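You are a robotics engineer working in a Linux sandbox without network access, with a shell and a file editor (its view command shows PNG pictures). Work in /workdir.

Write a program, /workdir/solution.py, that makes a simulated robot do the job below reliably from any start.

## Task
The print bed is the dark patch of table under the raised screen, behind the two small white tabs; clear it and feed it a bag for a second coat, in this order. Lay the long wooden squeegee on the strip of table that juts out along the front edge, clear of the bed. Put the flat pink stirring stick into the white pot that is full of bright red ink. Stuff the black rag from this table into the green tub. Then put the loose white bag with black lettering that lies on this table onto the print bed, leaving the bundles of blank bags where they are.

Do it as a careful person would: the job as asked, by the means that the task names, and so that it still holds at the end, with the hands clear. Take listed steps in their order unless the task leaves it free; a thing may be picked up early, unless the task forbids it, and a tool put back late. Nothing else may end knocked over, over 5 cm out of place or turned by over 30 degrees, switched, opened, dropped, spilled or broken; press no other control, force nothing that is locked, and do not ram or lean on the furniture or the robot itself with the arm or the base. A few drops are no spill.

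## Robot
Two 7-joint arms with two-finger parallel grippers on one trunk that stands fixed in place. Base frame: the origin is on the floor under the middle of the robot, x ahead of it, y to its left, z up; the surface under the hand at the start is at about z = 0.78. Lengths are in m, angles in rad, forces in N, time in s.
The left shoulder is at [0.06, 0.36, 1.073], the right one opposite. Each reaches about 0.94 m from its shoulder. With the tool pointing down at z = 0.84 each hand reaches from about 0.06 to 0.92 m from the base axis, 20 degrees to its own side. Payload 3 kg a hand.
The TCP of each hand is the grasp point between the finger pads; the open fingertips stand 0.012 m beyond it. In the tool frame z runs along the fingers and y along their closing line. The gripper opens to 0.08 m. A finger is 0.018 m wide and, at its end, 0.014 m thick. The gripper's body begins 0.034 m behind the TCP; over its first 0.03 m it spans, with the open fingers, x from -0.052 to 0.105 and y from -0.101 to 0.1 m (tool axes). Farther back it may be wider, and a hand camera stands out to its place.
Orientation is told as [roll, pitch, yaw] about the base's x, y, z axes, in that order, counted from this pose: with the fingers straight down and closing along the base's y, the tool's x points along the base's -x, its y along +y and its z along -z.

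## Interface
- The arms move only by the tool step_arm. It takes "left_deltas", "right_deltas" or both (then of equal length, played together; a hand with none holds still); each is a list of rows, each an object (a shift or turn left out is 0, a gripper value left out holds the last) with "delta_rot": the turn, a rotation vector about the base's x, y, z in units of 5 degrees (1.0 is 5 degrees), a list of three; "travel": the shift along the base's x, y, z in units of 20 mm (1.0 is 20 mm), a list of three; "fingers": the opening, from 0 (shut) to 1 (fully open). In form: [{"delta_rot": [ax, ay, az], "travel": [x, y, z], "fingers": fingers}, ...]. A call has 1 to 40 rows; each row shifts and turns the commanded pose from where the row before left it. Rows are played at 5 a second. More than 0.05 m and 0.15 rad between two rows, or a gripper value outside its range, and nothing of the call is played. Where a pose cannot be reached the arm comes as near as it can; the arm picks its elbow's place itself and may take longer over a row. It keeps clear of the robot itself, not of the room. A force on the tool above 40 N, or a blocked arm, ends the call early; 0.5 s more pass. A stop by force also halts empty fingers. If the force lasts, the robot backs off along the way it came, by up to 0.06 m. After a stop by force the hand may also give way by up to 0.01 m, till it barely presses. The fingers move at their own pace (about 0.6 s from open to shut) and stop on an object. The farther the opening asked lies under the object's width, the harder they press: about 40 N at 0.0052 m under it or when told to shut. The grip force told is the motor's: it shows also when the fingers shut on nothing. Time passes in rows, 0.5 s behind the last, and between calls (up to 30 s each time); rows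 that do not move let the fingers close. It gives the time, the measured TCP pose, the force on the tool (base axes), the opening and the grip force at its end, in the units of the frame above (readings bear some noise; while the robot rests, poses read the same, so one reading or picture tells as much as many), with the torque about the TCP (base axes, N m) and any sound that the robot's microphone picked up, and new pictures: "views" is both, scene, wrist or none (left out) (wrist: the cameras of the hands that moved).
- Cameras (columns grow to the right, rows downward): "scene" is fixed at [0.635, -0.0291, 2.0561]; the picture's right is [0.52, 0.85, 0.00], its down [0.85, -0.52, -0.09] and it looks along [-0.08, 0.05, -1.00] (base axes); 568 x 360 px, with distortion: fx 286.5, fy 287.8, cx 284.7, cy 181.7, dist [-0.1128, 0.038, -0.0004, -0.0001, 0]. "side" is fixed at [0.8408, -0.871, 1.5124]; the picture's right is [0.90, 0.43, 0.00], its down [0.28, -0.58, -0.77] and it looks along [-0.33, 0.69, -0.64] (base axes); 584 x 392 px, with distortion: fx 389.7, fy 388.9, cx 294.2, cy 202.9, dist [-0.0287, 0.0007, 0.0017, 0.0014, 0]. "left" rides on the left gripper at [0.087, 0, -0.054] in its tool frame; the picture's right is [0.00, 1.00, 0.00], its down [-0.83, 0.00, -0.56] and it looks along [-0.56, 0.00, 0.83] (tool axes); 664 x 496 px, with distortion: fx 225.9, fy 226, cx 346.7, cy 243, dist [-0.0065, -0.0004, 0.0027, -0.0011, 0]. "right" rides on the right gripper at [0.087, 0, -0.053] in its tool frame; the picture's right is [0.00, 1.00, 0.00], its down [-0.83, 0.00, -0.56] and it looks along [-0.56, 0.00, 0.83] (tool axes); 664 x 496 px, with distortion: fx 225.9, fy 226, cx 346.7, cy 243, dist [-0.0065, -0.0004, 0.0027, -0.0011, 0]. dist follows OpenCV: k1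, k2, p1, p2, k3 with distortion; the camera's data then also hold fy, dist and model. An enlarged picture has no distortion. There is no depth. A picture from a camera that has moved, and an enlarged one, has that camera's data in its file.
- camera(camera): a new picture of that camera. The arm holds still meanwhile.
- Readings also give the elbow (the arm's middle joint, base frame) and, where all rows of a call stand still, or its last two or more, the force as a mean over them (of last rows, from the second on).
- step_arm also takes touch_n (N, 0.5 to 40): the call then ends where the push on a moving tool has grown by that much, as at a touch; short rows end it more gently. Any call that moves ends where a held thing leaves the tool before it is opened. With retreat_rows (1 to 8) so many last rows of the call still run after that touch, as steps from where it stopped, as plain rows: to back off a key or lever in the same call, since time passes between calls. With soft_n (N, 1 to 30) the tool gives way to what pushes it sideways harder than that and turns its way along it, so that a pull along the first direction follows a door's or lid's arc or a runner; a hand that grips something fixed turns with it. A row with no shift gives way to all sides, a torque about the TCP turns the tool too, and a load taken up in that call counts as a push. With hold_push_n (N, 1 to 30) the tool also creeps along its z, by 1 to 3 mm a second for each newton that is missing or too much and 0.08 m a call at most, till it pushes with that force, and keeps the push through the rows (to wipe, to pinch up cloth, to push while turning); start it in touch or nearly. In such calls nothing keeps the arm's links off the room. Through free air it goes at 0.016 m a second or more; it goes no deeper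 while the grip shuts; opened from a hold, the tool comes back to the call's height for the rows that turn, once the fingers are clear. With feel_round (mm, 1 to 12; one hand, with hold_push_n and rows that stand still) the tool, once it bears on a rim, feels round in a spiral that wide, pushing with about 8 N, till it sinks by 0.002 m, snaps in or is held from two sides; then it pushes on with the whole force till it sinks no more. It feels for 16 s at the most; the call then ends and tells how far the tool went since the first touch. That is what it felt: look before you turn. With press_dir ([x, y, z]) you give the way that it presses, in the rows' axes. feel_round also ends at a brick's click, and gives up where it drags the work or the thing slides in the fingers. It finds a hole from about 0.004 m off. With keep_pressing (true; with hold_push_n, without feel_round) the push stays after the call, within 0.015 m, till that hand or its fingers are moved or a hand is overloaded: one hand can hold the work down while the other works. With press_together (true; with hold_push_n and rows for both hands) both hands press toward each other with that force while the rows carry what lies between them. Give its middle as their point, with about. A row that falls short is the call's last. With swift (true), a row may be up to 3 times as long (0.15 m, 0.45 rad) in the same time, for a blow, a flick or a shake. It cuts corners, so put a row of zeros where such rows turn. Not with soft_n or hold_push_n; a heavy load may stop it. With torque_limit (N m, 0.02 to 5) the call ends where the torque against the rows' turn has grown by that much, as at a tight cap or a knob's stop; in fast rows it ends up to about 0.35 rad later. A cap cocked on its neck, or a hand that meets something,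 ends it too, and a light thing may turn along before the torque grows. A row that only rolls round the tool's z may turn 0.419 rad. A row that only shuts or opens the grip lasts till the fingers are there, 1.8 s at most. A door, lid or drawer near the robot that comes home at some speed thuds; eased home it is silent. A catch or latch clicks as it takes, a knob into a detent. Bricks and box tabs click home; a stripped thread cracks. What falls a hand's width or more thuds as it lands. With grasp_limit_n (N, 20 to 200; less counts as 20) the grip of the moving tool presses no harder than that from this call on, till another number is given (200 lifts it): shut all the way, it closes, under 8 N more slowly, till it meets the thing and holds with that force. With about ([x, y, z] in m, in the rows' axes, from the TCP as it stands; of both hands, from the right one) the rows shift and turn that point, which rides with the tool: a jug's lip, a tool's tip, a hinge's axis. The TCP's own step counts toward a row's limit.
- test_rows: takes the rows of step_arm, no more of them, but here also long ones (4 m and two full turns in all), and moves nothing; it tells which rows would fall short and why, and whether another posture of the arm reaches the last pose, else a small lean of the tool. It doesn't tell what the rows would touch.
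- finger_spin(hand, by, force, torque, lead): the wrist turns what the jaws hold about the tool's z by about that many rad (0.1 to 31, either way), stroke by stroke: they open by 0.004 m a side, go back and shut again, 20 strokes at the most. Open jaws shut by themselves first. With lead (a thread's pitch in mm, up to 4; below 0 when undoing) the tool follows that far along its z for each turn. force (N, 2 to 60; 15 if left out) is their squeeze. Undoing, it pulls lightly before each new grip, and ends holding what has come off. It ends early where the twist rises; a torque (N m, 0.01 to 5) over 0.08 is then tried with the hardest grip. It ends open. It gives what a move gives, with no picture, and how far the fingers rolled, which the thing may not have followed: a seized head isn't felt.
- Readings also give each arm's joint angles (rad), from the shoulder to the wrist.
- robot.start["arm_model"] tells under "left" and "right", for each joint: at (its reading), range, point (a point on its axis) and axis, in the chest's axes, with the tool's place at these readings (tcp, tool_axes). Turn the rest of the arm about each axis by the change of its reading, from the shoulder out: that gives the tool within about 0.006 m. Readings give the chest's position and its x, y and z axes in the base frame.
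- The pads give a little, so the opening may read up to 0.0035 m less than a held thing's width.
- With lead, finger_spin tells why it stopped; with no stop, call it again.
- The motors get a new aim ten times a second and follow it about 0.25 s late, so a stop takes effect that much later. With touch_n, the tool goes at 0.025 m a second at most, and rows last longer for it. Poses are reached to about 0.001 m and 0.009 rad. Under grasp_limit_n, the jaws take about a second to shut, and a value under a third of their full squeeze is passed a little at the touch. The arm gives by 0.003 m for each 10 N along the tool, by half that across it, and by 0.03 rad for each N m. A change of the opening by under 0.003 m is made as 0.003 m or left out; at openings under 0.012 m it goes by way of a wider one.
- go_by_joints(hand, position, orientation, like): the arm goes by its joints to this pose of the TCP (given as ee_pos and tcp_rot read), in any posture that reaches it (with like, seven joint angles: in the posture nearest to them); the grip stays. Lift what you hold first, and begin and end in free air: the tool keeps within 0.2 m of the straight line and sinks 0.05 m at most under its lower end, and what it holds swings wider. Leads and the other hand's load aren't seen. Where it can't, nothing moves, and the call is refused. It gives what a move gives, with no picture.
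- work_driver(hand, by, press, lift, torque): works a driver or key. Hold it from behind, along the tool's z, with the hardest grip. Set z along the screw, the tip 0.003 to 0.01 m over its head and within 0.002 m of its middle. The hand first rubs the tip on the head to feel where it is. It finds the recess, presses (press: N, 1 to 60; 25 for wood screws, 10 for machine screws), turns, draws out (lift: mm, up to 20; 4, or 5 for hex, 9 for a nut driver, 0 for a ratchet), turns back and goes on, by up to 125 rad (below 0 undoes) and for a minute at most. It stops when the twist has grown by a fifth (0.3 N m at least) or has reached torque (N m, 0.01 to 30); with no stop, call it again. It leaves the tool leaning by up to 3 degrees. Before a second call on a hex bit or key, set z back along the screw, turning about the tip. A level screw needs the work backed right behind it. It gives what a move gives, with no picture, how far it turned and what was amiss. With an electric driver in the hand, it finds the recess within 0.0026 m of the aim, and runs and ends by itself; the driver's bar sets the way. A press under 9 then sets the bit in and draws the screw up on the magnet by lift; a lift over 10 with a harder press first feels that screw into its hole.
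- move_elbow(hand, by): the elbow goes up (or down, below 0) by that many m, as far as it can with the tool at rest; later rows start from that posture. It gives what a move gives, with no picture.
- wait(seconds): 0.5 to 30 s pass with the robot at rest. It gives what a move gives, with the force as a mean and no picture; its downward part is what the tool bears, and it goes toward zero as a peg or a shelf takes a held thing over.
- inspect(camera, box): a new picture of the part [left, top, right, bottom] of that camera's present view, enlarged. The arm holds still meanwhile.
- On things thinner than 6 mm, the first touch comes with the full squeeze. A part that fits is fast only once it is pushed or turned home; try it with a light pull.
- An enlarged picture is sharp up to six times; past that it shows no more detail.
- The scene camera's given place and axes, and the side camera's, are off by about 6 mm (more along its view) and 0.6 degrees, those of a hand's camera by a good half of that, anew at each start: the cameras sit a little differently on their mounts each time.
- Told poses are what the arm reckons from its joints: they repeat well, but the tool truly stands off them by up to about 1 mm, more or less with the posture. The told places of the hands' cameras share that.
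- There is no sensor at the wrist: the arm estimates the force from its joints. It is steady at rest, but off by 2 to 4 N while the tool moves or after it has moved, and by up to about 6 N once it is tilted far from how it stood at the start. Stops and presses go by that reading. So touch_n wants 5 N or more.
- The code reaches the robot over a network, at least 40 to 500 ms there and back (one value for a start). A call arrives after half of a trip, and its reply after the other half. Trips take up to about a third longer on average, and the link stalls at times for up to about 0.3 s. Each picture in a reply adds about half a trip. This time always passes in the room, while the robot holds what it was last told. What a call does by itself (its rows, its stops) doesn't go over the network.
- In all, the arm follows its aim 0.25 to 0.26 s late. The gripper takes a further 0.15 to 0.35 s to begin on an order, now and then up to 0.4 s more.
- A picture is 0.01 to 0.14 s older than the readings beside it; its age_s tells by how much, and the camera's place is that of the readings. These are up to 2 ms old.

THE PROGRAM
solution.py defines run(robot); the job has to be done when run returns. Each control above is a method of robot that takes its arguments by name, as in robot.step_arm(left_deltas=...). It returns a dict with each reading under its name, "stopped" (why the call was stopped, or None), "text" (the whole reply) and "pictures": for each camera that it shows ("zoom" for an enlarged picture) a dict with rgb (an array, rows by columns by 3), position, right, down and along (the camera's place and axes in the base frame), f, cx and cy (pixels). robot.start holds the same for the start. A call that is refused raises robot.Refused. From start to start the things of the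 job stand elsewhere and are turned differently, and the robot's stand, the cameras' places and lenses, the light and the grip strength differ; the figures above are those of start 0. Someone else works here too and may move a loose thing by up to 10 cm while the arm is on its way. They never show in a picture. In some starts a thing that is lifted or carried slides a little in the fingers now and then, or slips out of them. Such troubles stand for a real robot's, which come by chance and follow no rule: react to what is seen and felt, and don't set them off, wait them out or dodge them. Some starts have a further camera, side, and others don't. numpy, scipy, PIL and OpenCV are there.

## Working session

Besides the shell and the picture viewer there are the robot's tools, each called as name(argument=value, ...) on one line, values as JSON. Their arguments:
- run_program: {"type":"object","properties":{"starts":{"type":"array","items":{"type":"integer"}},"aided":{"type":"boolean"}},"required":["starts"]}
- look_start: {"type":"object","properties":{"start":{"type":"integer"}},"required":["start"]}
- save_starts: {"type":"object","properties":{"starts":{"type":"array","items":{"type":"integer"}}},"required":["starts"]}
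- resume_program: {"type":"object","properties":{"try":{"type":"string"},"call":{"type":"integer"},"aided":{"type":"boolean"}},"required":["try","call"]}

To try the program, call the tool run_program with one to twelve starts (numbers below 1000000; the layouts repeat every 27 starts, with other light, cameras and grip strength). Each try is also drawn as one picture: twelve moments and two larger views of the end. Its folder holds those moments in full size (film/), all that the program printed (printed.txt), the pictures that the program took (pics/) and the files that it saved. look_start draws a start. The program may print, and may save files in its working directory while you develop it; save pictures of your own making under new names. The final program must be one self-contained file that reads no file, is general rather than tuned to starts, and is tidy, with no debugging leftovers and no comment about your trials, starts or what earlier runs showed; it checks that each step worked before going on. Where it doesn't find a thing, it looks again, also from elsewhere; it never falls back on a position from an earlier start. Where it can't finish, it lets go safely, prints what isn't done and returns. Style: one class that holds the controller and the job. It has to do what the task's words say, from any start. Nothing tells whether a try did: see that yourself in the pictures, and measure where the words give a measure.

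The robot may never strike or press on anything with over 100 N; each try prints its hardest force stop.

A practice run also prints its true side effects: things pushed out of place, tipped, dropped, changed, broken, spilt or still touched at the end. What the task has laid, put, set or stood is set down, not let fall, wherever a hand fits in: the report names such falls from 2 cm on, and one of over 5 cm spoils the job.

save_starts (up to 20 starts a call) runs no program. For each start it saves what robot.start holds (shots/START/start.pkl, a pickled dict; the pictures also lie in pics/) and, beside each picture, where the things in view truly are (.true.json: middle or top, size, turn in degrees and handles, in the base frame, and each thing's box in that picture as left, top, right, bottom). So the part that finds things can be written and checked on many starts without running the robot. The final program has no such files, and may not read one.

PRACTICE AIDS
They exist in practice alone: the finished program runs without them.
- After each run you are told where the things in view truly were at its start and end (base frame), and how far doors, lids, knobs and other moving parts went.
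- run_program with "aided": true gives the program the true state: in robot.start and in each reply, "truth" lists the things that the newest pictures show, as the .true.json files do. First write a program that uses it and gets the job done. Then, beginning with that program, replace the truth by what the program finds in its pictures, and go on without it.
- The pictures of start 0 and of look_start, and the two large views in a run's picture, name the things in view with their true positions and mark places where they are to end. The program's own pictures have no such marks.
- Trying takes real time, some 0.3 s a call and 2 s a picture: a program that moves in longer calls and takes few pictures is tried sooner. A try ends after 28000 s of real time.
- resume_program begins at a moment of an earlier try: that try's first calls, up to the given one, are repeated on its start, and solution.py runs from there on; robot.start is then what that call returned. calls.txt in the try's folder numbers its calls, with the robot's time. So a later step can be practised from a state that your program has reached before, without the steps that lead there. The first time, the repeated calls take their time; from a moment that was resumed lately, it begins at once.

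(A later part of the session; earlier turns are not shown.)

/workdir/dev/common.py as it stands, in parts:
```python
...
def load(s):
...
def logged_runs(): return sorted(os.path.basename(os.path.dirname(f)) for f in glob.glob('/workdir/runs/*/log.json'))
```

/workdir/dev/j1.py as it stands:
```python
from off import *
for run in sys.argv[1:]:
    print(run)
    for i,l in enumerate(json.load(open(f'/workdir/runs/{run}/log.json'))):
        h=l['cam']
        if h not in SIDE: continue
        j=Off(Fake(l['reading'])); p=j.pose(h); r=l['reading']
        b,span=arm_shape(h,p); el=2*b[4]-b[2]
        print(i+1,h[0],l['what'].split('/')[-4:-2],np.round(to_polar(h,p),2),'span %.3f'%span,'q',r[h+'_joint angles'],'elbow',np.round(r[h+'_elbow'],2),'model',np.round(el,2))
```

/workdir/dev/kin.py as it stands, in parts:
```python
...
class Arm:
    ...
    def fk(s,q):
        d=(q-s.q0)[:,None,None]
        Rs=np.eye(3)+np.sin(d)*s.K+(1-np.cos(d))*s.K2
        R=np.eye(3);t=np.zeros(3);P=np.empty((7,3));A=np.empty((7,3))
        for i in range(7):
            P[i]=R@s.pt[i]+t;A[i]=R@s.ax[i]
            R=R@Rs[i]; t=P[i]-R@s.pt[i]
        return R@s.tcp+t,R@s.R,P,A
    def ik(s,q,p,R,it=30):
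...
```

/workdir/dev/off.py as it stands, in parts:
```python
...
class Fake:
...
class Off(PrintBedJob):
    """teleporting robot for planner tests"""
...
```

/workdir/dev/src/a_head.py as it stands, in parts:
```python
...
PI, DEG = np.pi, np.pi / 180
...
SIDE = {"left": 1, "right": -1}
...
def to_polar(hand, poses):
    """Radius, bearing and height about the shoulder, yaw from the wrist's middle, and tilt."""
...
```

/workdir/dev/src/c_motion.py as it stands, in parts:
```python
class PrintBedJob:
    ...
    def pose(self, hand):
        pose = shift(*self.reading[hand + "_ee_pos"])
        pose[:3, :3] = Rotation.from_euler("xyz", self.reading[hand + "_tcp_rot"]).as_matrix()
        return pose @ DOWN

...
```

View /workdir/out/m.png

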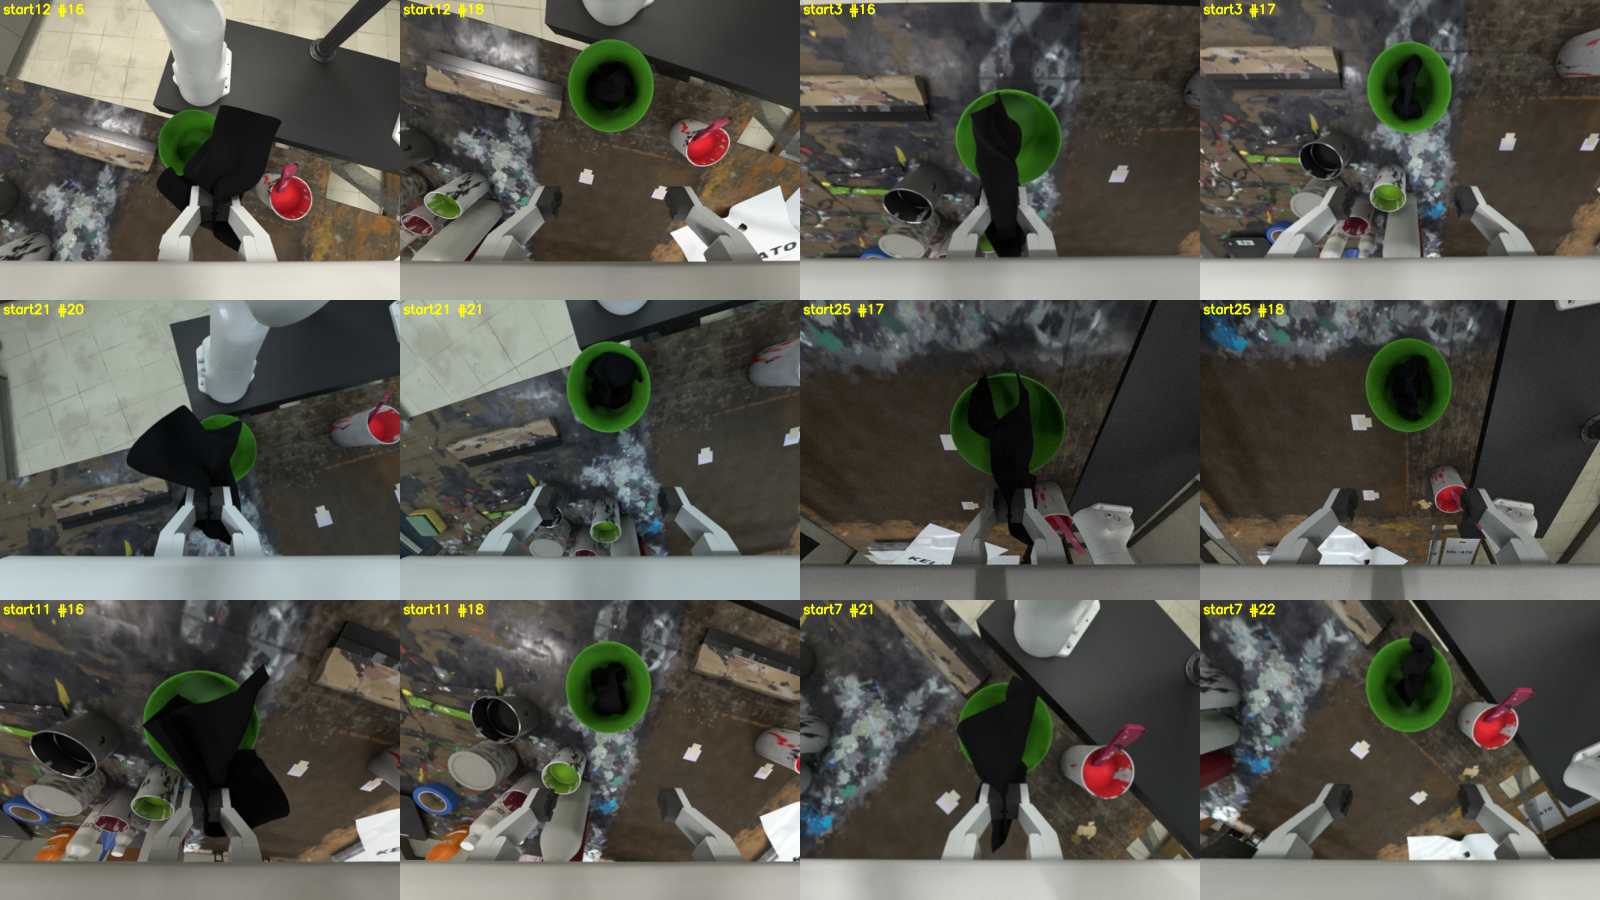

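```bash
cd /workdir
cd dev && cat > j2.py <<'EOF'
from off import *
import kin
d,T=load(0); arms={h:kin.Arm(d['arm_model'][h],np.array(d['chest position'])) for h in SIDE}
rows=[]
for run in logged_runs():
    if run<'015': continue
    for l in json.load(open(f'/workdir/runs/{run}/log.json')):
        h=l['cam']
        if h not in SIDE: continue
        j=Off(Fake(l['reading'])); p=j.pose(h); q=np.array(l['reading'][h+'_joint angles']); a=arms[h]
        r,b,z,yaw,_,_=to_polar(h,p)
        like=np.array([-SIDE[h]*b,q[1]*np.cos(q[2]),0,max(q[3],.9),0,q[5],-PI/4+SIDE[h]*yaw])
        x,R,_,_=a.fk(q); q1,e=a.ik(like,x,R,60)
        dev=[(a.fk(q+(q1-q)*t)[0]-x) for t in np.linspace(0,1,11)]; dev=np.array(dev)
        rows.append((abs(q[2]),q[1],np.linalg.norm(dev,axis=1).max(),dev[:,2].min(),e,p[2,3]))
rows=np.array(rows)
for lo,hi in ((0,.3),(.3,.5),(.5,.7),(.7,1),(1,1.3),(1.3,3)):
    m=rows[(rows[:,0]>=lo)&(rows[:,0]<hi)]; print(lo,hi,len(m),'dev med %.3f p90 %.3f max %.3f sink %.3f'%(np.median(m[:,2]),np.percentile(m[:,2],90),m[:,2].max(),m[:,3].min()),'ikfail',(m[:,4]>.002).sum())
print(rows[(rows[:,2]>.04)&(rows[:,0]<1.3)].round(3))
EOF
python j2.py
```

```text
0 0.3 90 dev med 0.000 p90 0.003 max 0.016 sink -0.015 ikfail 0
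0.3 0.5 61 dev med 0.003 p90 0.015 max 0.033 sink -0.028 ikfail 0
0.5 0.7 23 dev med 0.011 p90 0.031 max 0.356 sink -0.029 ikfail 3
0.7 1 41 dev med 0.033 p90 0.357 max 0.389 sink -0.045 ikfail 1
1 1.3 13 dev med 0.038 p90 0.104 max 0.245 sink -0.089 ikfail 0
1.3 3 39 dev med 0.305 p90 0.858 max 1.026 sink -0.150 ikfail 0
[[ 0.761 -1.429  0.186 -0.     0.     1.294]
 [ 0.71  -1.337  0.354 -0.     0.     1.28 ]
 [ 0.719 -1.485  0.194 -0.     0.     1.295]
 [ 0.709 -1.34   0.355 -0.     0.     1.28 ]
 [ 0.703 -1.503  0.199 -0.     0.     1.295]
 [ 0.712 -1.337  0.353 -0.     0.     1.28 ]
 [ 0.71  -1.494  0.195 -0.     0.     1.295]
 [ 0.689 -1.349  0.356 -0.     0.     1.281]
 [ 0.723 -1.48   0.194 -0.     0.     1.296]
 [ 0.705 -1.34   0.357 -0.     0.     1.279]
 [ 0.742 -1.41   0.104 -0.     0.     1.294]
 [ 0.894 -1.21   0.374 -0.     0.     1.28 ]
 [ 0.716 -1.471  0.113 -0.     0.     1.295]
 [ 0.85  -1.239  0.385 -0.     0.     1.279]
 [ 0.754 -1.377  0.1   -0.     0.     1.295]
 [ 0.927 -1.189  0.369 -0.     0.     1.279]
 [ 0.714 -1.478  0.114 -0.     0.     1.294]
 [ 0.833 -1.248  0.389 -0.     0.     1.28 ]
 [ 0.874  1.159  0.043 -0.036  0.     1.021]
 [ 0.721  0.951  0.049 -0.045  0.     1.023]
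 [ 1.157 -0.942  0.06   0.     0.     0.986]
 [ 1.192 -0.86   0.085 -0.     0.     1.061]
 [ 1.168 -0.956  0.245 -0.     0.     1.28 ]
 [ 0.913 -1.196  0.31  -0.     0.     1.28 ]
 [ 1.253  0.81   0.057 -0.049  0.     1.202]
 [ 1.269  1.066  0.104 -0.089  0.     0.952]
 [ 1.265  1.068  0.103 -0.088  0.     0.954]]
```

```bash
cd /workdir && wc -l dev/src/*.py && cat dev/build.sh && cat dev/src/a_head.py
```

```text
  228 dev/src/a_head.py
  304 dev/src/b_sight.py
  220 dev/src/c_motion.py
  158 dev/src/d_look.py
  524 dev/src/e_job.py
 1434 total
#!/bin/sh
# build.sh [extra files]: concatenates the sources (and dev extras) into solution.py
cd /workdir && cat dev/src/a_head.py dev/src/b_sight.py dev/src/c_motion.py dev/src/d_look.py dev/src/e_job.py "$@" > solution.py && python -c "import ast;ast.parse(open('solution.py').read())"
"""Clears the print bed of a screen-printing table and feeds it a bag for a second coat.

Things are found by fitting their shapes to the pictures: roughly from afar, then with the hand's
own camera just before the hand acts. Every step is checked in a new picture and repeated if need
be. Poses are 4 x 4 matrices in the base frame; lengths are in m and angles in rad.
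"""
from itertools import product

import cv2
import numpy as np
from scipy.spatial.transform import Rotation

PI, DEG = np.pi, np.pi / 180
TABLE_Z = 0.78

# The table in its own frame: origin in the middle of the print bed, x toward the screen.
# Areas are (x from, x to, y from, y to); fixtures add the height to keep above.
BED = (-0.205, 0.205, -0.285, 0.285)
TABS = ((-0.2025, -0.126), (-0.2005, 0.116))
STRIP = (-0.537, -0.297, -1.147, 0.243)
TOP = ((-0.54, 0.37, -1.155, 0.245), (-0.4, 0.37, 0.24, 1.0))
BUNDLE = (-0.19, 0.23, 0.37, 0.95, 0.04)
FIXTURES = (BUNDLE,
            (0.275, 0.50, -0.32, 0.30, 0.75),       # raised screen
            (-0.07, 0.37, -1.15, -0.35, 0.25),      # bottles and tool tin
            (-0.26, -0.07, -0.75, -0.41, 0.12),     # cans and pots
            (-1.50, 0.50, 1.10, 1.60, 0.50))        # drying rack
OVERLOOKS = ((-0.2, -0.05), (-0.3, -0.3), (-0.2, 0.3), (-0.08, -0.05))

# The things: length, width and height, or the radii at rim and foot and the height.
SQUEEGEE = (0.295, 0.024, 0.082)
STICK = (0.17, 0.028, 0.007)
RAG = (0.15, 0.12, 0.02)
BAG = (0.556, 0.392, 0.0)
POT = (0.043, 0.037, 0.095)
TUB = (0.069, 0.052, 0.11)

# The robot.
SIDE = {"left": 1, "right": -1}
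SHOULDER = {hand: np.array([0.06, 0.36 * side, 1.073]) for hand, side in SIDE.items()}
UPPER_ARM, FOREARM, WRIST_BACK, WRIST_ASIDE = 0.327, 0.393, 0.207, 0.088
SPAN = (0.26, 0.713)                                # usable distance from shoulder to wrist
YAW_RANGE = 168 * DEG                               # to either side of the hand's middle yaw
DOWN = np.diag([-1.0, 1.0, -1.0, 1.0])
OPEN, STICK_OPENING, FINGERTIP = 0.08, 0.05, 0.012
CAMERA = np.array([0.087, 0.0, -0.054])
HAND_POINTS = np.array(
    [(x * half, y, z) for x, y, (half, z) in product(
        (-1, 0, 1), np.linspace(-0.1, 0.1, 7), ((0.022, -0.034), (0.03, -0.07), (0.03, -0.125)))]
    + list(product((0.068, 0.105), (-0.022, 0.022), (-0.034, -0.075)))
    + list(product((-0.052,), (-0.025, 0.025), (-0.05, -0.12))))
ARM_RADII = np.array([0.05, 0.06, 0.085, 0.07, 0.07])


class Setback(Exception):
    """A step did not go as planned and has to be begun anew."""


def shift(x=0.0, y=0.0, z=0.0):
    pose = np.eye(4)
    pose[:3, 3] = x, y, z
    return pose


def turn(axis, angle):
    pose = np.eye(4)
    i, j = {"x": (1, 2), "y": (2, 0), "z": (0, 1)}[axis]
    pose[i, i] = pose[j, j] = np.cos(angle)
    pose[j, i], pose[i, j] = np.sin(angle), -np.sin(angle)
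    return pose


def frame(x, y, yaw=0.0, z=0.0):
    return shift(x, y, z) @ turn("z", yaw)


def tool(x, y, z, yaw, lean=0.0):
    """A TCP pose whose camera looks along yaw; a positive lean lifts the camera."""
    return frame(x, y, yaw, z) @ turn("y", lean) @ DOWN


def touching(x, y, yaw, lean):
    """A TCP pose with the fingertips just on the table."""
    return tool(x, y, FINGERTIP * np.cos(lean) + 0.009 * abs(np.sin(lean)) + 0.001, yaw, lean)


def raised(pose, by):
    return shift(z=by) @ pose


def relative(base, pose):
    return np.linalg.inv(base) @ pose


def yaw_of(pose):
    return np.arctan2(pose[..., 1, 0], pose[..., 0, 0])


def wrap(angle):
    return (angle + PI) % (2 * PI) - PI


def gap(a, b):
    """The distance and the angle between two poses."""
    step = relative(a, b)
    return np.linalg.norm(step[:3, 3]), np.arccos(np.clip((np.trace(step) - 2) / 2, -1, 1))


def carried(poses, points):
    """Points given in the frame of one or many poses, in the base frame."""
    return points @ np.swapaxes(poses[..., :3, :3], -1, -2) + poses[..., None, :3, 3]


def grid(*axes):
    return np.array(list(product(*(np.atleast_1d(axis) for axis in axes))), float)


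def spread(half, count):
    return np.linspace(-half, half, count)


def fingertips(opening=OPEN):
    inner, outer = opening / 2, opening / 2 + 0.014
    return grid(spread(0.009, 2), (-outer, -inner, inner, outer), FINGERTIP)


def within(area, points, margin=0.0):
    x, y = points[..., 0], points[..., 1]
    return ((x > area[0] + margin) & (x < area[1] - margin)
            & (y > area[2] + margin) & (y < area[3] - margin))


def within_any(areas, points):
    return np.any([within(area, points) for area in areas], 0)


def cheapest(options):
    return sorted(options, key=lambda option: option[0])


def clearance(points, blocks):
    """Distance from points to the nearest upright block (x, y, yaw, half sides, rounding, top)."""
    x, y, yaw, half_x, half_y, rounding, top = blocks.T
    dx, dy = points[..., 0, None] - x, points[..., 1, None] - y
    along = np.abs(dx * np.cos(yaw) + dy * np.sin(yaw)) - half_x
    across = np.abs(dy * np.cos(yaw) - dx * np.sin(yaw)) - half_y
    aside = (np.hypot(np.maximum(along, 0), np.maximum(across, 0))
             + np.minimum(np.maximum(along, across), 0) - rounding)
    above = points[..., 2, None] - top
    return (np.hypot(np.maximum(aside, 0), np.maximum(above, 0))
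            + np.minimum(np.maximum(aside, above), 0)).min(-1)


def arm_shape(hand, poses):
    """The middles of the balls that cover wrist and forearm, and the shoulder-to-wrist distance."""
    tcp, axis = poses[..., :3, 3], poses[..., :3, 2]
    back = tcp - WRIST_BACK * axis
    inward = SHOULDER[hand] - back + (0, 0, 0.1)
    inward -= (inward * axis).sum(-1, keepdims=True) * axis
    wrist = back + WRIST_ASIDE * inward / np.linalg.norm(inward, axis=-1, keepdims=True)
    line = wrist - SHOULDER[hand]
    span = np.linalg.norm(line, axis=-1, keepdims=True)
    line = line / span
    upward = (0, 0, 1) - line[..., 2:] * line
    upward /= np.linalg.norm(upward, axis=-1, keepdims=True)
    ahead = np.clip((span ** 2 + UPPER_ARM ** 2 - FOREARM ** 2) / (2 * span), -UPPER_ARM, UPPER_ARM)
    elbow = SHOULDER[hand] + ahead * line + np.sqrt(UPPER_ARM ** 2 - ahead ** 2) * upward
    balls = (tcp - 0.15 * axis, back, wrist, 0.75 * wrist + 0.25 * elbow, (wrist + elbow) / 2)
    return np.stack(balls, -2), span[..., 0]


def to_polar(hand, poses):
    """Radius, bearing and height about the shoulder, yaw from the wrist's middle, and tilt."""
    offset, axis = poses[..., :3, 3] - SHOULDER[hand], poses[..., :3, 2]
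    bearing = np.arctan2(offset[..., 1], offset[..., 0])
    tilt = np.cross((0, 0, -1), axis)
    sine = np.linalg.norm(tilt, axis=-1, keepdims=True)
    tilt *= np.arctan2(sine, -axis[..., 2:]) / np.maximum(sine, 1e-9)
    upright = Rotation.from_rotvec(-tilt).as_matrix() @ poses[..., :3, :3] @ DOWN[:3, :3]
    yaw = wrap(yaw_of(upright) - bearing + SIDE[hand] * PI / 4)
    return np.stack([np.hypot(offset[..., 0], offset[..., 1]), bearing, offset[..., 2], yaw,
                     tilt[..., 0], tilt[..., 1]], -1)


def from_polar(hand, polar):
    radius, bearing, height, yaw, tilt_x, tilt_y = polar.T
    zero = np.zeros_like(yaw)
    tilt = Rotation.from_rotvec(np.stack([tilt_x, tilt_y, zero], -1))
    swing = Rotation.from_rotvec(np.stack([zero, zero, yaw + bearing - SIDE[hand] * PI / 4], -1))
    poses = np.tile(np.eye(4), (len(polar), 1, 1))
    poses[:, :3, :3] = (tilt * swing).as_matrix() @ DOWN[:3, :3]
    poses[:, :3, 3] = SHOULDER[hand] + np.stack(
        [radius * np.cos(bearing), radius * np.sin(bearing), height], -1)
    return poses


def sweep(hand, stops, step, swing):
    """The poses of a move through the stops that arcs round the shoulder and spares the wrist."""
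    polar = to_polar(hand, np.array(stops))
    path = [polar[:1]]
    for a, b in zip(polar, polar[1:]):
        d = b - a
        length = np.linalg.norm([d[0], d[1] * max(a[0], b[0]), d[2]])
        angle = np.linalg.norm([d[3] + d[1], d[4], d[5]])
        count = int(np.ceil(max(length / step, angle / swing, 1)))
        path.append(np.linspace(a, b, count + 1)[1:])
    return from_polar(hand, np.vstack(path))


def strain(hand, poses):
    """How near poses come to the limits of the arm: 0 at ease, infinite beyond them."""
    span, yaw = arm_shape(hand, poses)[1], np.abs(to_polar(hand, poses)[..., 3])
    cost = (np.maximum(span - SPAN[1] + 0.025, 0) / 0.025) ** 2
    cost = cost + (np.maximum(SPAN[0] + 0.06 - span, 0) / 0.06) ** 2
    cost = cost + (np.maximum(yaw - YAW_RANGE + 0.6, 0) / 0.6) ** 2
    return np.where((span < SPAN[0]) | (span > SPAN[1]) | (yaw > YAW_RANGE), np.inf, cost)


def drawn_in(hand, pose):
    """The pose, moved toward or away from the shoulder till the arm reaches it with ease."""
    outward = (pose[:3, 3] - SHOULDER[hand]) * (1, 1, 0)
    outward /= np.linalg.norm(outward)
    for _ in range(4):
        span = arm_shape(hand, pose)[1]
        pose = shift(*outward * (np.clip(span, SPAN[0] + 0.02, SPAN[1] - 0.008) - span)) @ pose
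    return pose
```

```bash
cd /workdir && cat dev/src/b_sight.py
```

```text
def ramp(value, low, high):
    return np.clip((value - low) / (high - low), 0, 1)


def frames(places, z=TABLE_Z):
    """The frames of many (x, y, yaw)."""
    poses = np.tile(shift(z=z), (len(places), 1, 1))
    poses[:, :2, 3] = places[:, :2]
    poses[:, 0, 0] = poses[:, 1, 1] = np.cos(places[:, 2])
    poses[:, 1, 0], poses[:, 0, 1] = np.sin(places[:, 2]), -np.sin(places[:, 2])
    return poses


def place_of(pose):
    return np.array([*pose[:2, 3], yaw_of(pose)])


def project(view, points):
    """The pixels of points; those behind the camera fall outside the picture."""
    spots = points.astype(np.float32) @ view["matrix"][:, :3].T + view["matrix"][:, 3]
    return np.clip(spots[..., :2] / np.maximum(spots[..., 2:], 1e-3), -4000, 4000)


def sample(view, cue, points):
    """How well the picture has the colour at these points, and whether they are in sight."""
    pixels = project(view, points).reshape(-1, 2)
    pixels = np.resize(pixels, (-(-len(pixels) // 1000), 1000, 2))
    values = cv2.remap(cv2.merge([view[cue], view["seen"]]), pixels, None, cv2.INTER_LINEAR)
    values = values.reshape(-1, 2)[:points[..., 0].size].reshape(*points.shape[:-1], 2)
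    return values[..., 0], values[..., 1] > 0.9


def make_view(picture, covers=(), correction=np.eye(4)):
    """A picture's projection and its maps of the colours that matter, each from 0 to 1.

    Whatever lies behind the convex point sets in covers counts as not seen.
    """
    lens = np.array([[picture["f"], 0, picture["cx"]],
                     [0, picture.get("fy", picture["f"]), picture["cy"]], [0, 0, 1]])
    rgb = np.asarray(picture["rgb"], np.float32)
    pixels = cv2.undistort(np.dstack([rgb, np.ones_like(rgb[..., 0])]), lens,
                           np.array(picture.get("dist", np.zeros(5)), float))
    camera = np.eye(4)
    camera[:3] = np.array([picture[key] for key in ("right", "down", "along", "position")]).T
    camera = correction @ camera
    view = {"eye": camera[:3, 3], "matrix": np.float32(lens @ np.linalg.inv(camera)[:3]),
            "seen": pixels[..., 3].copy()}
    for cover in covers:
        hull = cv2.convexHull(project(view, cover).astype(np.int32))
        cv2.fillConvexPoly(view["seen"], hull, 0)
        cv2.polylines(view["seen"], [hull], True, 0, 14)
    logs = np.log(cv2.GaussianBlur(pixels[..., :3], (0, 0), 0.7) + 4)
    light, red, blue = logs.mean(-1), logs[..., 0] - logs[..., 1], logs[..., 2] - logs[..., 1]
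    brown = (view["seen"] > 0.9) & (np.abs(red - 0.13) < 0.08) & (np.abs(blue + 0.19) < 0.08)
    light -= np.percentile(light[brown], 30) if brown.sum() > 1000 else np.median(light)
    hue = blue / np.maximum(red, 0.1)
    grey = ramp(np.abs(red), 0.3, 0.18) * ramp(np.abs(blue), 0.4, 0.25)
    view.update(
        light=ramp(light, 0.35, 0.95),
        white=ramp(light, 0.6, 0.95) * grey,
        black=ramp(light, -0.35, -0.7) * grey * ramp(blue - red, -0.25, -0.1),
        edge=cv2.dilate(ramp(np.hypot(*np.gradient(light)), 0.02, 0.1), np.ones((2, 2))),
        rubber=ramp(blue - red, -0.22, -0.08) * grey,
        wood=(ramp(light, 0.1, 0.6) * ramp(light, 1.25, 1.05) * ramp(blue - red, -0.5, -0.36)
              * ramp(blue - red, 0.05, -0.1) * ramp(red, -0.1, 0)),
        pink=ramp(red, 0.2, 0.45) * ramp(hue, 0.17, 0.28) * ramp(light, -0.9, -0.6),
        red=ramp(red, 0.5, 1.0) * ramp(hue, 0.3, 0.22) * ramp(light, -0.8, -0.45),
        green=ramp(red, -0.2, -0.5) * ramp(blue, -0.3, -0.7))
    view["print"] = cv2.morphologyEx(view["white"], cv2.MORPH_BLACKHAT, np.ones((15, 15)))
    return view


def table_pixels(view, table):
    """Which pixels of a view show the table top."""
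    rows, columns = np.indices(view["seen"].shape)
    spots = (np.dstack([columns, rows, np.ones_like(rows)])
             @ np.linalg.inv(view["matrix"] @ table[:, [0, 1, 3]]).T)
    return within_any(TOP, spots[..., :2] / np.maximum(spots[..., 2:], 1e-6))


def without(view, cue):
    """The view with all of that colour counted as in the way."""
    return {**view, "seen": view["seen"] * (cv2.dilate(view[cue], np.ones((7, 7))) < 0.5)}


def field_margin(poses, points):
    """By what angle the points lie within the clear field of the hand's camera, at the least."""
    x, y, z = np.moveaxis(carried(np.linalg.inv(poses), points) - CAMERA, -1, 0)
    ahead, aside = np.arctan2(-x, z), np.arctan2(np.abs(y), np.hypot(x, z))
    return np.min([ahead + 12 * DEG, 50 * DEG - ahead, 48 * DEG - aside], (0, -1))


def hand_covers(pose, opening):
    """The parts of a hand that are in its own camera's way."""
    body = grid((-0.05, 0.022), spread(0.2, 2), -0.034)
    fingers = [np.vstack([grid(spread(0.011, 2), opening / 2 + np.array([0, 0.015]), (-0.01, 0.013)),
                          grid(spread(0.016, 2), opening / 2 + np.array([0.01, 0.05]), -0.034)])
               * (1, side, 1) for side in (-1, 1)]
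    return [carried(pose, part) for part in (body, *fingers)]


def arm_covers(hand, pose, elbow):
    """Hulls round the links of an arm."""
    joints = [SHOULDER[hand] - (0, 0, 0.3), SHOULDER[hand], elbow, arm_shape(hand, pose)[0][2]]
    ball = 0.06 * np.vstack([np.eye(3), -np.eye(3), grid(*[spread(0.6, 2)] * 3)])
    return ([np.vstack([a + ball, b + ball]) for a, b in zip(joints, joints[1:])]
            + [np.vstack([joints[-1] + ball, carried(pose, np.vstack([HAND_POINTS, fingertips()]))])])


def outline(corners, height, count=64):
    """Points round an anticlockwise polygon, denser on short edges, and their outward normals."""
    corners = np.array(corners, float)
    edges = np.roll(corners, -1, 0) - corners
    lengths = np.linalg.norm(edges, axis=1)
    shares = lengths ** 0.3
    along = (np.arange(count) + 0.5) / count * shares.sum()
    index = np.searchsorted(shares.cumsum(), along)
    part = 1 - (shares.cumsum()[index] - along) / shares[index]
    points, way = corners[index] + edges[index] * part[:, None], edges[index] / lengths[index, None]
    return np.c_[points, np.full(count, height)], np.c_[way[:, 1], -way[:, 0], np.zeros(count)]


def rectangle(length, width, y=0.0):
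    return np.array([(1, -1), (1, 1), (-1, 1), (-1, -1)]) * (length / 2, width / 2) + (0, y)


def circle(radius, count=24):
    angles = np.arange(count) * 2 * PI / count
    return radius * np.c_[np.cos(angles), np.sin(angles)]


def shape(cue, corners, top, margin, turns, least, foot=None, marks=()):
    """How a thing looks: of that colour within its outline, and not so a margin beyond it.

    The outline lies at the height top and, where its wall is seen, at foot (scale, height).
    The thing looks the same again after turns; it counts as found from the quality least on.
    Marks are (colour, weight, points) that tell which way round it lies.
    """
    points, normals = outline(corners, top)
    feet = None if foot is None else points * (foot[0], foot[0], 0) + (0, 0, foot[1])
    return dict(cue=cue, points=points, normals=normals, feet=feet, margin=margin, turns=turns,
                least=least, marks=marks, size=np.linalg.norm(corners, axis=1).max())


STICK_HALF = [(-STICK[0] / 2, -0.009), (0.025, -0.009), (STICK[0] / 2, -STICK[1] / 2)]
STANDING = shape("wood", rectangle(*SQUEEGEE[:2]), 0.075, 0.009, PI, 0.35, foot=(1, 0.055))
LYING = shape("wood", rectangle(SQUEEGEE[0], 0.05, 0.016), 0.02, 0.009, 2 * PI, 0.35,
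              marks=[(cue, weight, grid(spread(0.13, 20), y, 0.01)) for cue, weight, y
                     in (("rubber", 0.15, -0.031), ("edge", -0.15, -0.031), ("edge", 0.15, -0.041))])
SHAPES = {
    "pot": [shape("red", circle(POT[0] - 0.004), POT[2], 0.012, 0, 0.35)],
    "tub": [shape("green", circle(TUB[0]), TUB[2], 0.012, 0, 0.35, foot=(TUB[1] / TUB[0], 0))],
    "squeegee": [STANDING, LYING],
    "stick": [shape("pink", STICK_HALF + [(x, -y) for x, y in STICK_HALF[::-1]], 0.005, 0.006,
                    2 * PI, 0.35)],
    "rag": [shape("black", rectangle(0.135, 0.115), 0.008, 0.03, PI, 0.45),
            shape("black", circle(0.045), 0.015, 0.03, 0, 0.45)],
    "bag": [shape("white", rectangle(*BAG[:2]), 0.002, 0.014, 2 * PI, 0.25,
                  marks=[("print", 0.4, grid((-0.036, -0.022, -0.008), spread(0.15, 16), 0.002)),
                         ("print", 0.1, grid(-0.209, spread(0.03, 5), 0.002))])],
}


def likeness(view, look, poses, lay=np.asarray):
    """For a shape in each pose: the shares of its outline that match and that are in sight."""
    edge = carried(poses, look["points"])
    normals = look["normals"] @ np.swapaxes(poses[:, :3, :3], 1, 2)
    if look["feet"] is not None:
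        feet = carried(poses, look["feet"])
        wall = np.cross(np.cross(edge - feet, normals), edge - feet)
        edge = np.where(((view["eye"] - edge) * wall).sum(-1, keepdims=True) > 0, feet, edge)
    edge, match, sight = lay(edge), 0.0, 0.0
    for margin in look["margin"] * np.array([0.35, 1.0]):
        inside, seen_inside = sample(view, look["cue"], edge - margin * normals)
        outside, seen_outside = sample(view, look["cue"], edge + margin * normals)
        seen = seen_inside & seen_outside
        match += (seen * (inside - outside)).mean(-1) / 2
        sight += seen.mean(-1) / 2
    return match, sight


def quality(match, sight):
    """From 0 to 1: how well the part in sight matches, but less where that part is small."""
    return match / (0.85 * sight + 0.15)


def search(score, seeds, steps, tries=4):
    """The parameters that score highest, sought in ever finer steps round the best seeds."""
    values = np.concatenate([score(part) for part in np.array_split(seeds, len(seeds) // 4000 + 1)])
    offsets = grid(*(spread(step, 5) if step else 0 for step in steps))
    results = []
    for _ in range(tries):
        best = seeds[np.argmax(values)]
        values[(np.abs(seeds - best) <= 2.5 * np.array(steps)).all(1)] = -np.inf
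        for scale in 0.55 ** np.arange(6):
            trials = best + scale * offsets
            scores = score(trials)
            best = trials[np.argmax(scores)]
        results.append((scores.max(), best))
    return max(results, key=lambda result: result[0])[1]


def find_shape(view, look, middle, reach, cost, lay=np.asarray):
    """The (quality, sight, frame) of a shape's best match within reach of a middle.

    What a place costs is taken off; from a cost of 1 on it is ruled out.
    """
    step = 1.6 * look["margin"]
    swing = 1.3 * step / look["size"] if look["turns"] else 0

    def score(places):
        poses = frames(places)
        value = quality(*likeness(view, look, poses, lay)) - cost(poses[:, :3, 3])
        for cue, weight, points in look["marks"]:
            value += weight * np.multiply(*sample(view, cue, lay(carried(poses, points)))).mean(-1)
        return value

    steps = step * np.arange(-(reach // step), reach // step + 1)
    spots = middle + grid(steps, steps, 0)
    probe = np.c_[np.r_[circle(0.7 * step, 4), circle(0.04, 8)], np.full(12, look["points"][0, 2])]
    coloured = np.multiply(*sample(view, look["cue"], spots[:, None] + probe)).max(1) > 0.4
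    spots = spots[coloured & (cost(spots) < 1)]
    if not len(spots):
        return 0.0, 0.0, None
    yaws = np.arange(0, look["turns"], swing) if swing else [0.0]
    seeds = np.c_[np.repeat(spots[:, :2], len(yaws), 0), np.tile(yaws, len(spots))]
    pose = frames(search(score, seeds, (step, step, swing))[None])
    match, sight = likeness(view, look, pose, lay)
    return quality(match, sight)[0], sight[0], pose[0]


def table_look():
    """The borders between light and dark on the table: its edges, the white paper and the tabs."""
    tab = np.array([(0, -0.02), (0, 0.02), (-0.037, 0.02), (-0.052, 0.012), (-0.052, -0.012),
                    (-0.037, -0.02)])
    parts = [outline(tab + corner, 0, 20) for corner in TABS]
    for a, b in (((-0.54, -1.155), (-0.54, -0.4)), ((0.368, -1.155), (-0.54, -1.155)),
                 ((0.368, -0.4), (0.368, -1.155)), ((0.25, 0.525), (0.36, 0.525)),
                 ((-0.41, 1.0), (-0.41, 0.525))):
        count = int(np.linalg.norm(np.subtract(a, b)) / 0.05) + 2
        parts.append([part[:count] for part in outline([a, b], 0, 2 * count)])
    points, normals = map(np.vstack, zip(*parts))
    return dict(cue="light", points=points, normals=normals, feet=None, margin=0.014)


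def guess_table(views):
    """The rough frame of the table, by its light and dark parts as seen from high above."""
    def area(x0, x1, y0, y1):
        return grid(np.arange(x0, x1, 0.06), np.arange(y0, y1, 0.06), 0)

    light = np.vstack([area(-0.38, 0.35, 0.56, 1.0), area(-0.16, 0.21, 0.4, 0.55),
                       area(-0.69, -0.56, -1.1, -0.45), area(0.4, 0.53, -1.1, -0.5)])
    dark = np.vstack([area(-0.51, 0.58, -0.24, 0.2), area(-0.51, -0.3, -1.12, -0.5),
                      area(-0.27, 0.35, -1.12, -1.0), area(0.28, 0.35, 0.26, 0.5)])

    def score(places):
        total = 0.0
        for view, (sign, points) in product(views, ((1, light), (-1, dark))):
            value, seen = sample(view, "light", carried(frames(places), points))
            total += sign * (seen * (value - 0.5)).mean(-1) / len(views)
        return total

    seeds = grid(np.arange(0.3, 1.2, 0.06), np.arange(-0.8, 0.8, 0.06), np.arange(-1.3, 1.3, 0.1))
    return frames(search(score, seeds, (0.06, 0.06, 0.1))[None])[0]


def fit_table(views, guess, reach):
    """The (quality, frame) of the table's borders within reach of a guess."""
    look, start = table_look(), place_of(guess)

    def totals(places):
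        return np.sum([likeness(view, look, frames(places)) for view in views], 0)

    def score(places):
        match, sight = totals(places)
        return match - 0.25 * sight - 0.02 * np.abs(places[:, 2] - start[2]) / reach

    steps = np.arange(-reach, reach + 0.001, 0.012)
    place = search(score, start + grid(steps, steps, steps), (0.012, 0.012, 0.012))[None]
    return quality(*totals(place))[0], frames(place)[0]


def tow_courses(start, goal, spot, count=200, steps=32):
    """Random courses (x, y, yaw) of the bag while a spot of it is drawn toward its goal.

    The bag swings in behind the spot like a trailer. With each place comes the effort so far,
    which is great where the bag is pushed.
    """
    arm = complex(*spot)
    ends = [complex(x, y) + arm * np.exp(1j * yaw) for x, y, yaw in (start, goal)]
    scatter = np.array([0, 0.2, 0.2, 0.03]) * (abs(ends[1] - ends[0]) + 0.05)
    noise = np.random.default_rng(0).normal(size=(count, 4, 2)) @ (1, 1j)
    t = np.linspace(0, 1, steps)
    paths = ((np.linspace(*ends, 4) + scatter * noise)
             @ np.array([(1 - t) ** 3, 3 * t * (1 - t) ** 2, 3 * t ** 2 * (1 - t), t ** 3]))
    yaws, effort = np.full(paths.shape, start[2]), np.full(paths.shape, 0.01)
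    for i in range(steps - 1):
        pull = (paths[:, i + 1] - paths[:, i]) * np.conj(arm * np.exp(1j * yaws[:, i]))
        yaws[:, i + 1] = yaws[:, i] + pull.imag / (abs(arm) ** 2 + (BAG[0] ** 2 + BAG[1] ** 2) / 12)
        effort[:, i + 1] = effort[:, i] + (0.03 * abs(pull) + np.maximum(-pull.real, 0)) / abs(arm)
    middles = paths - arm * np.exp(1j * yaws)
    return np.stack([middles.real, middles.imag, yaws], -1), effort
```

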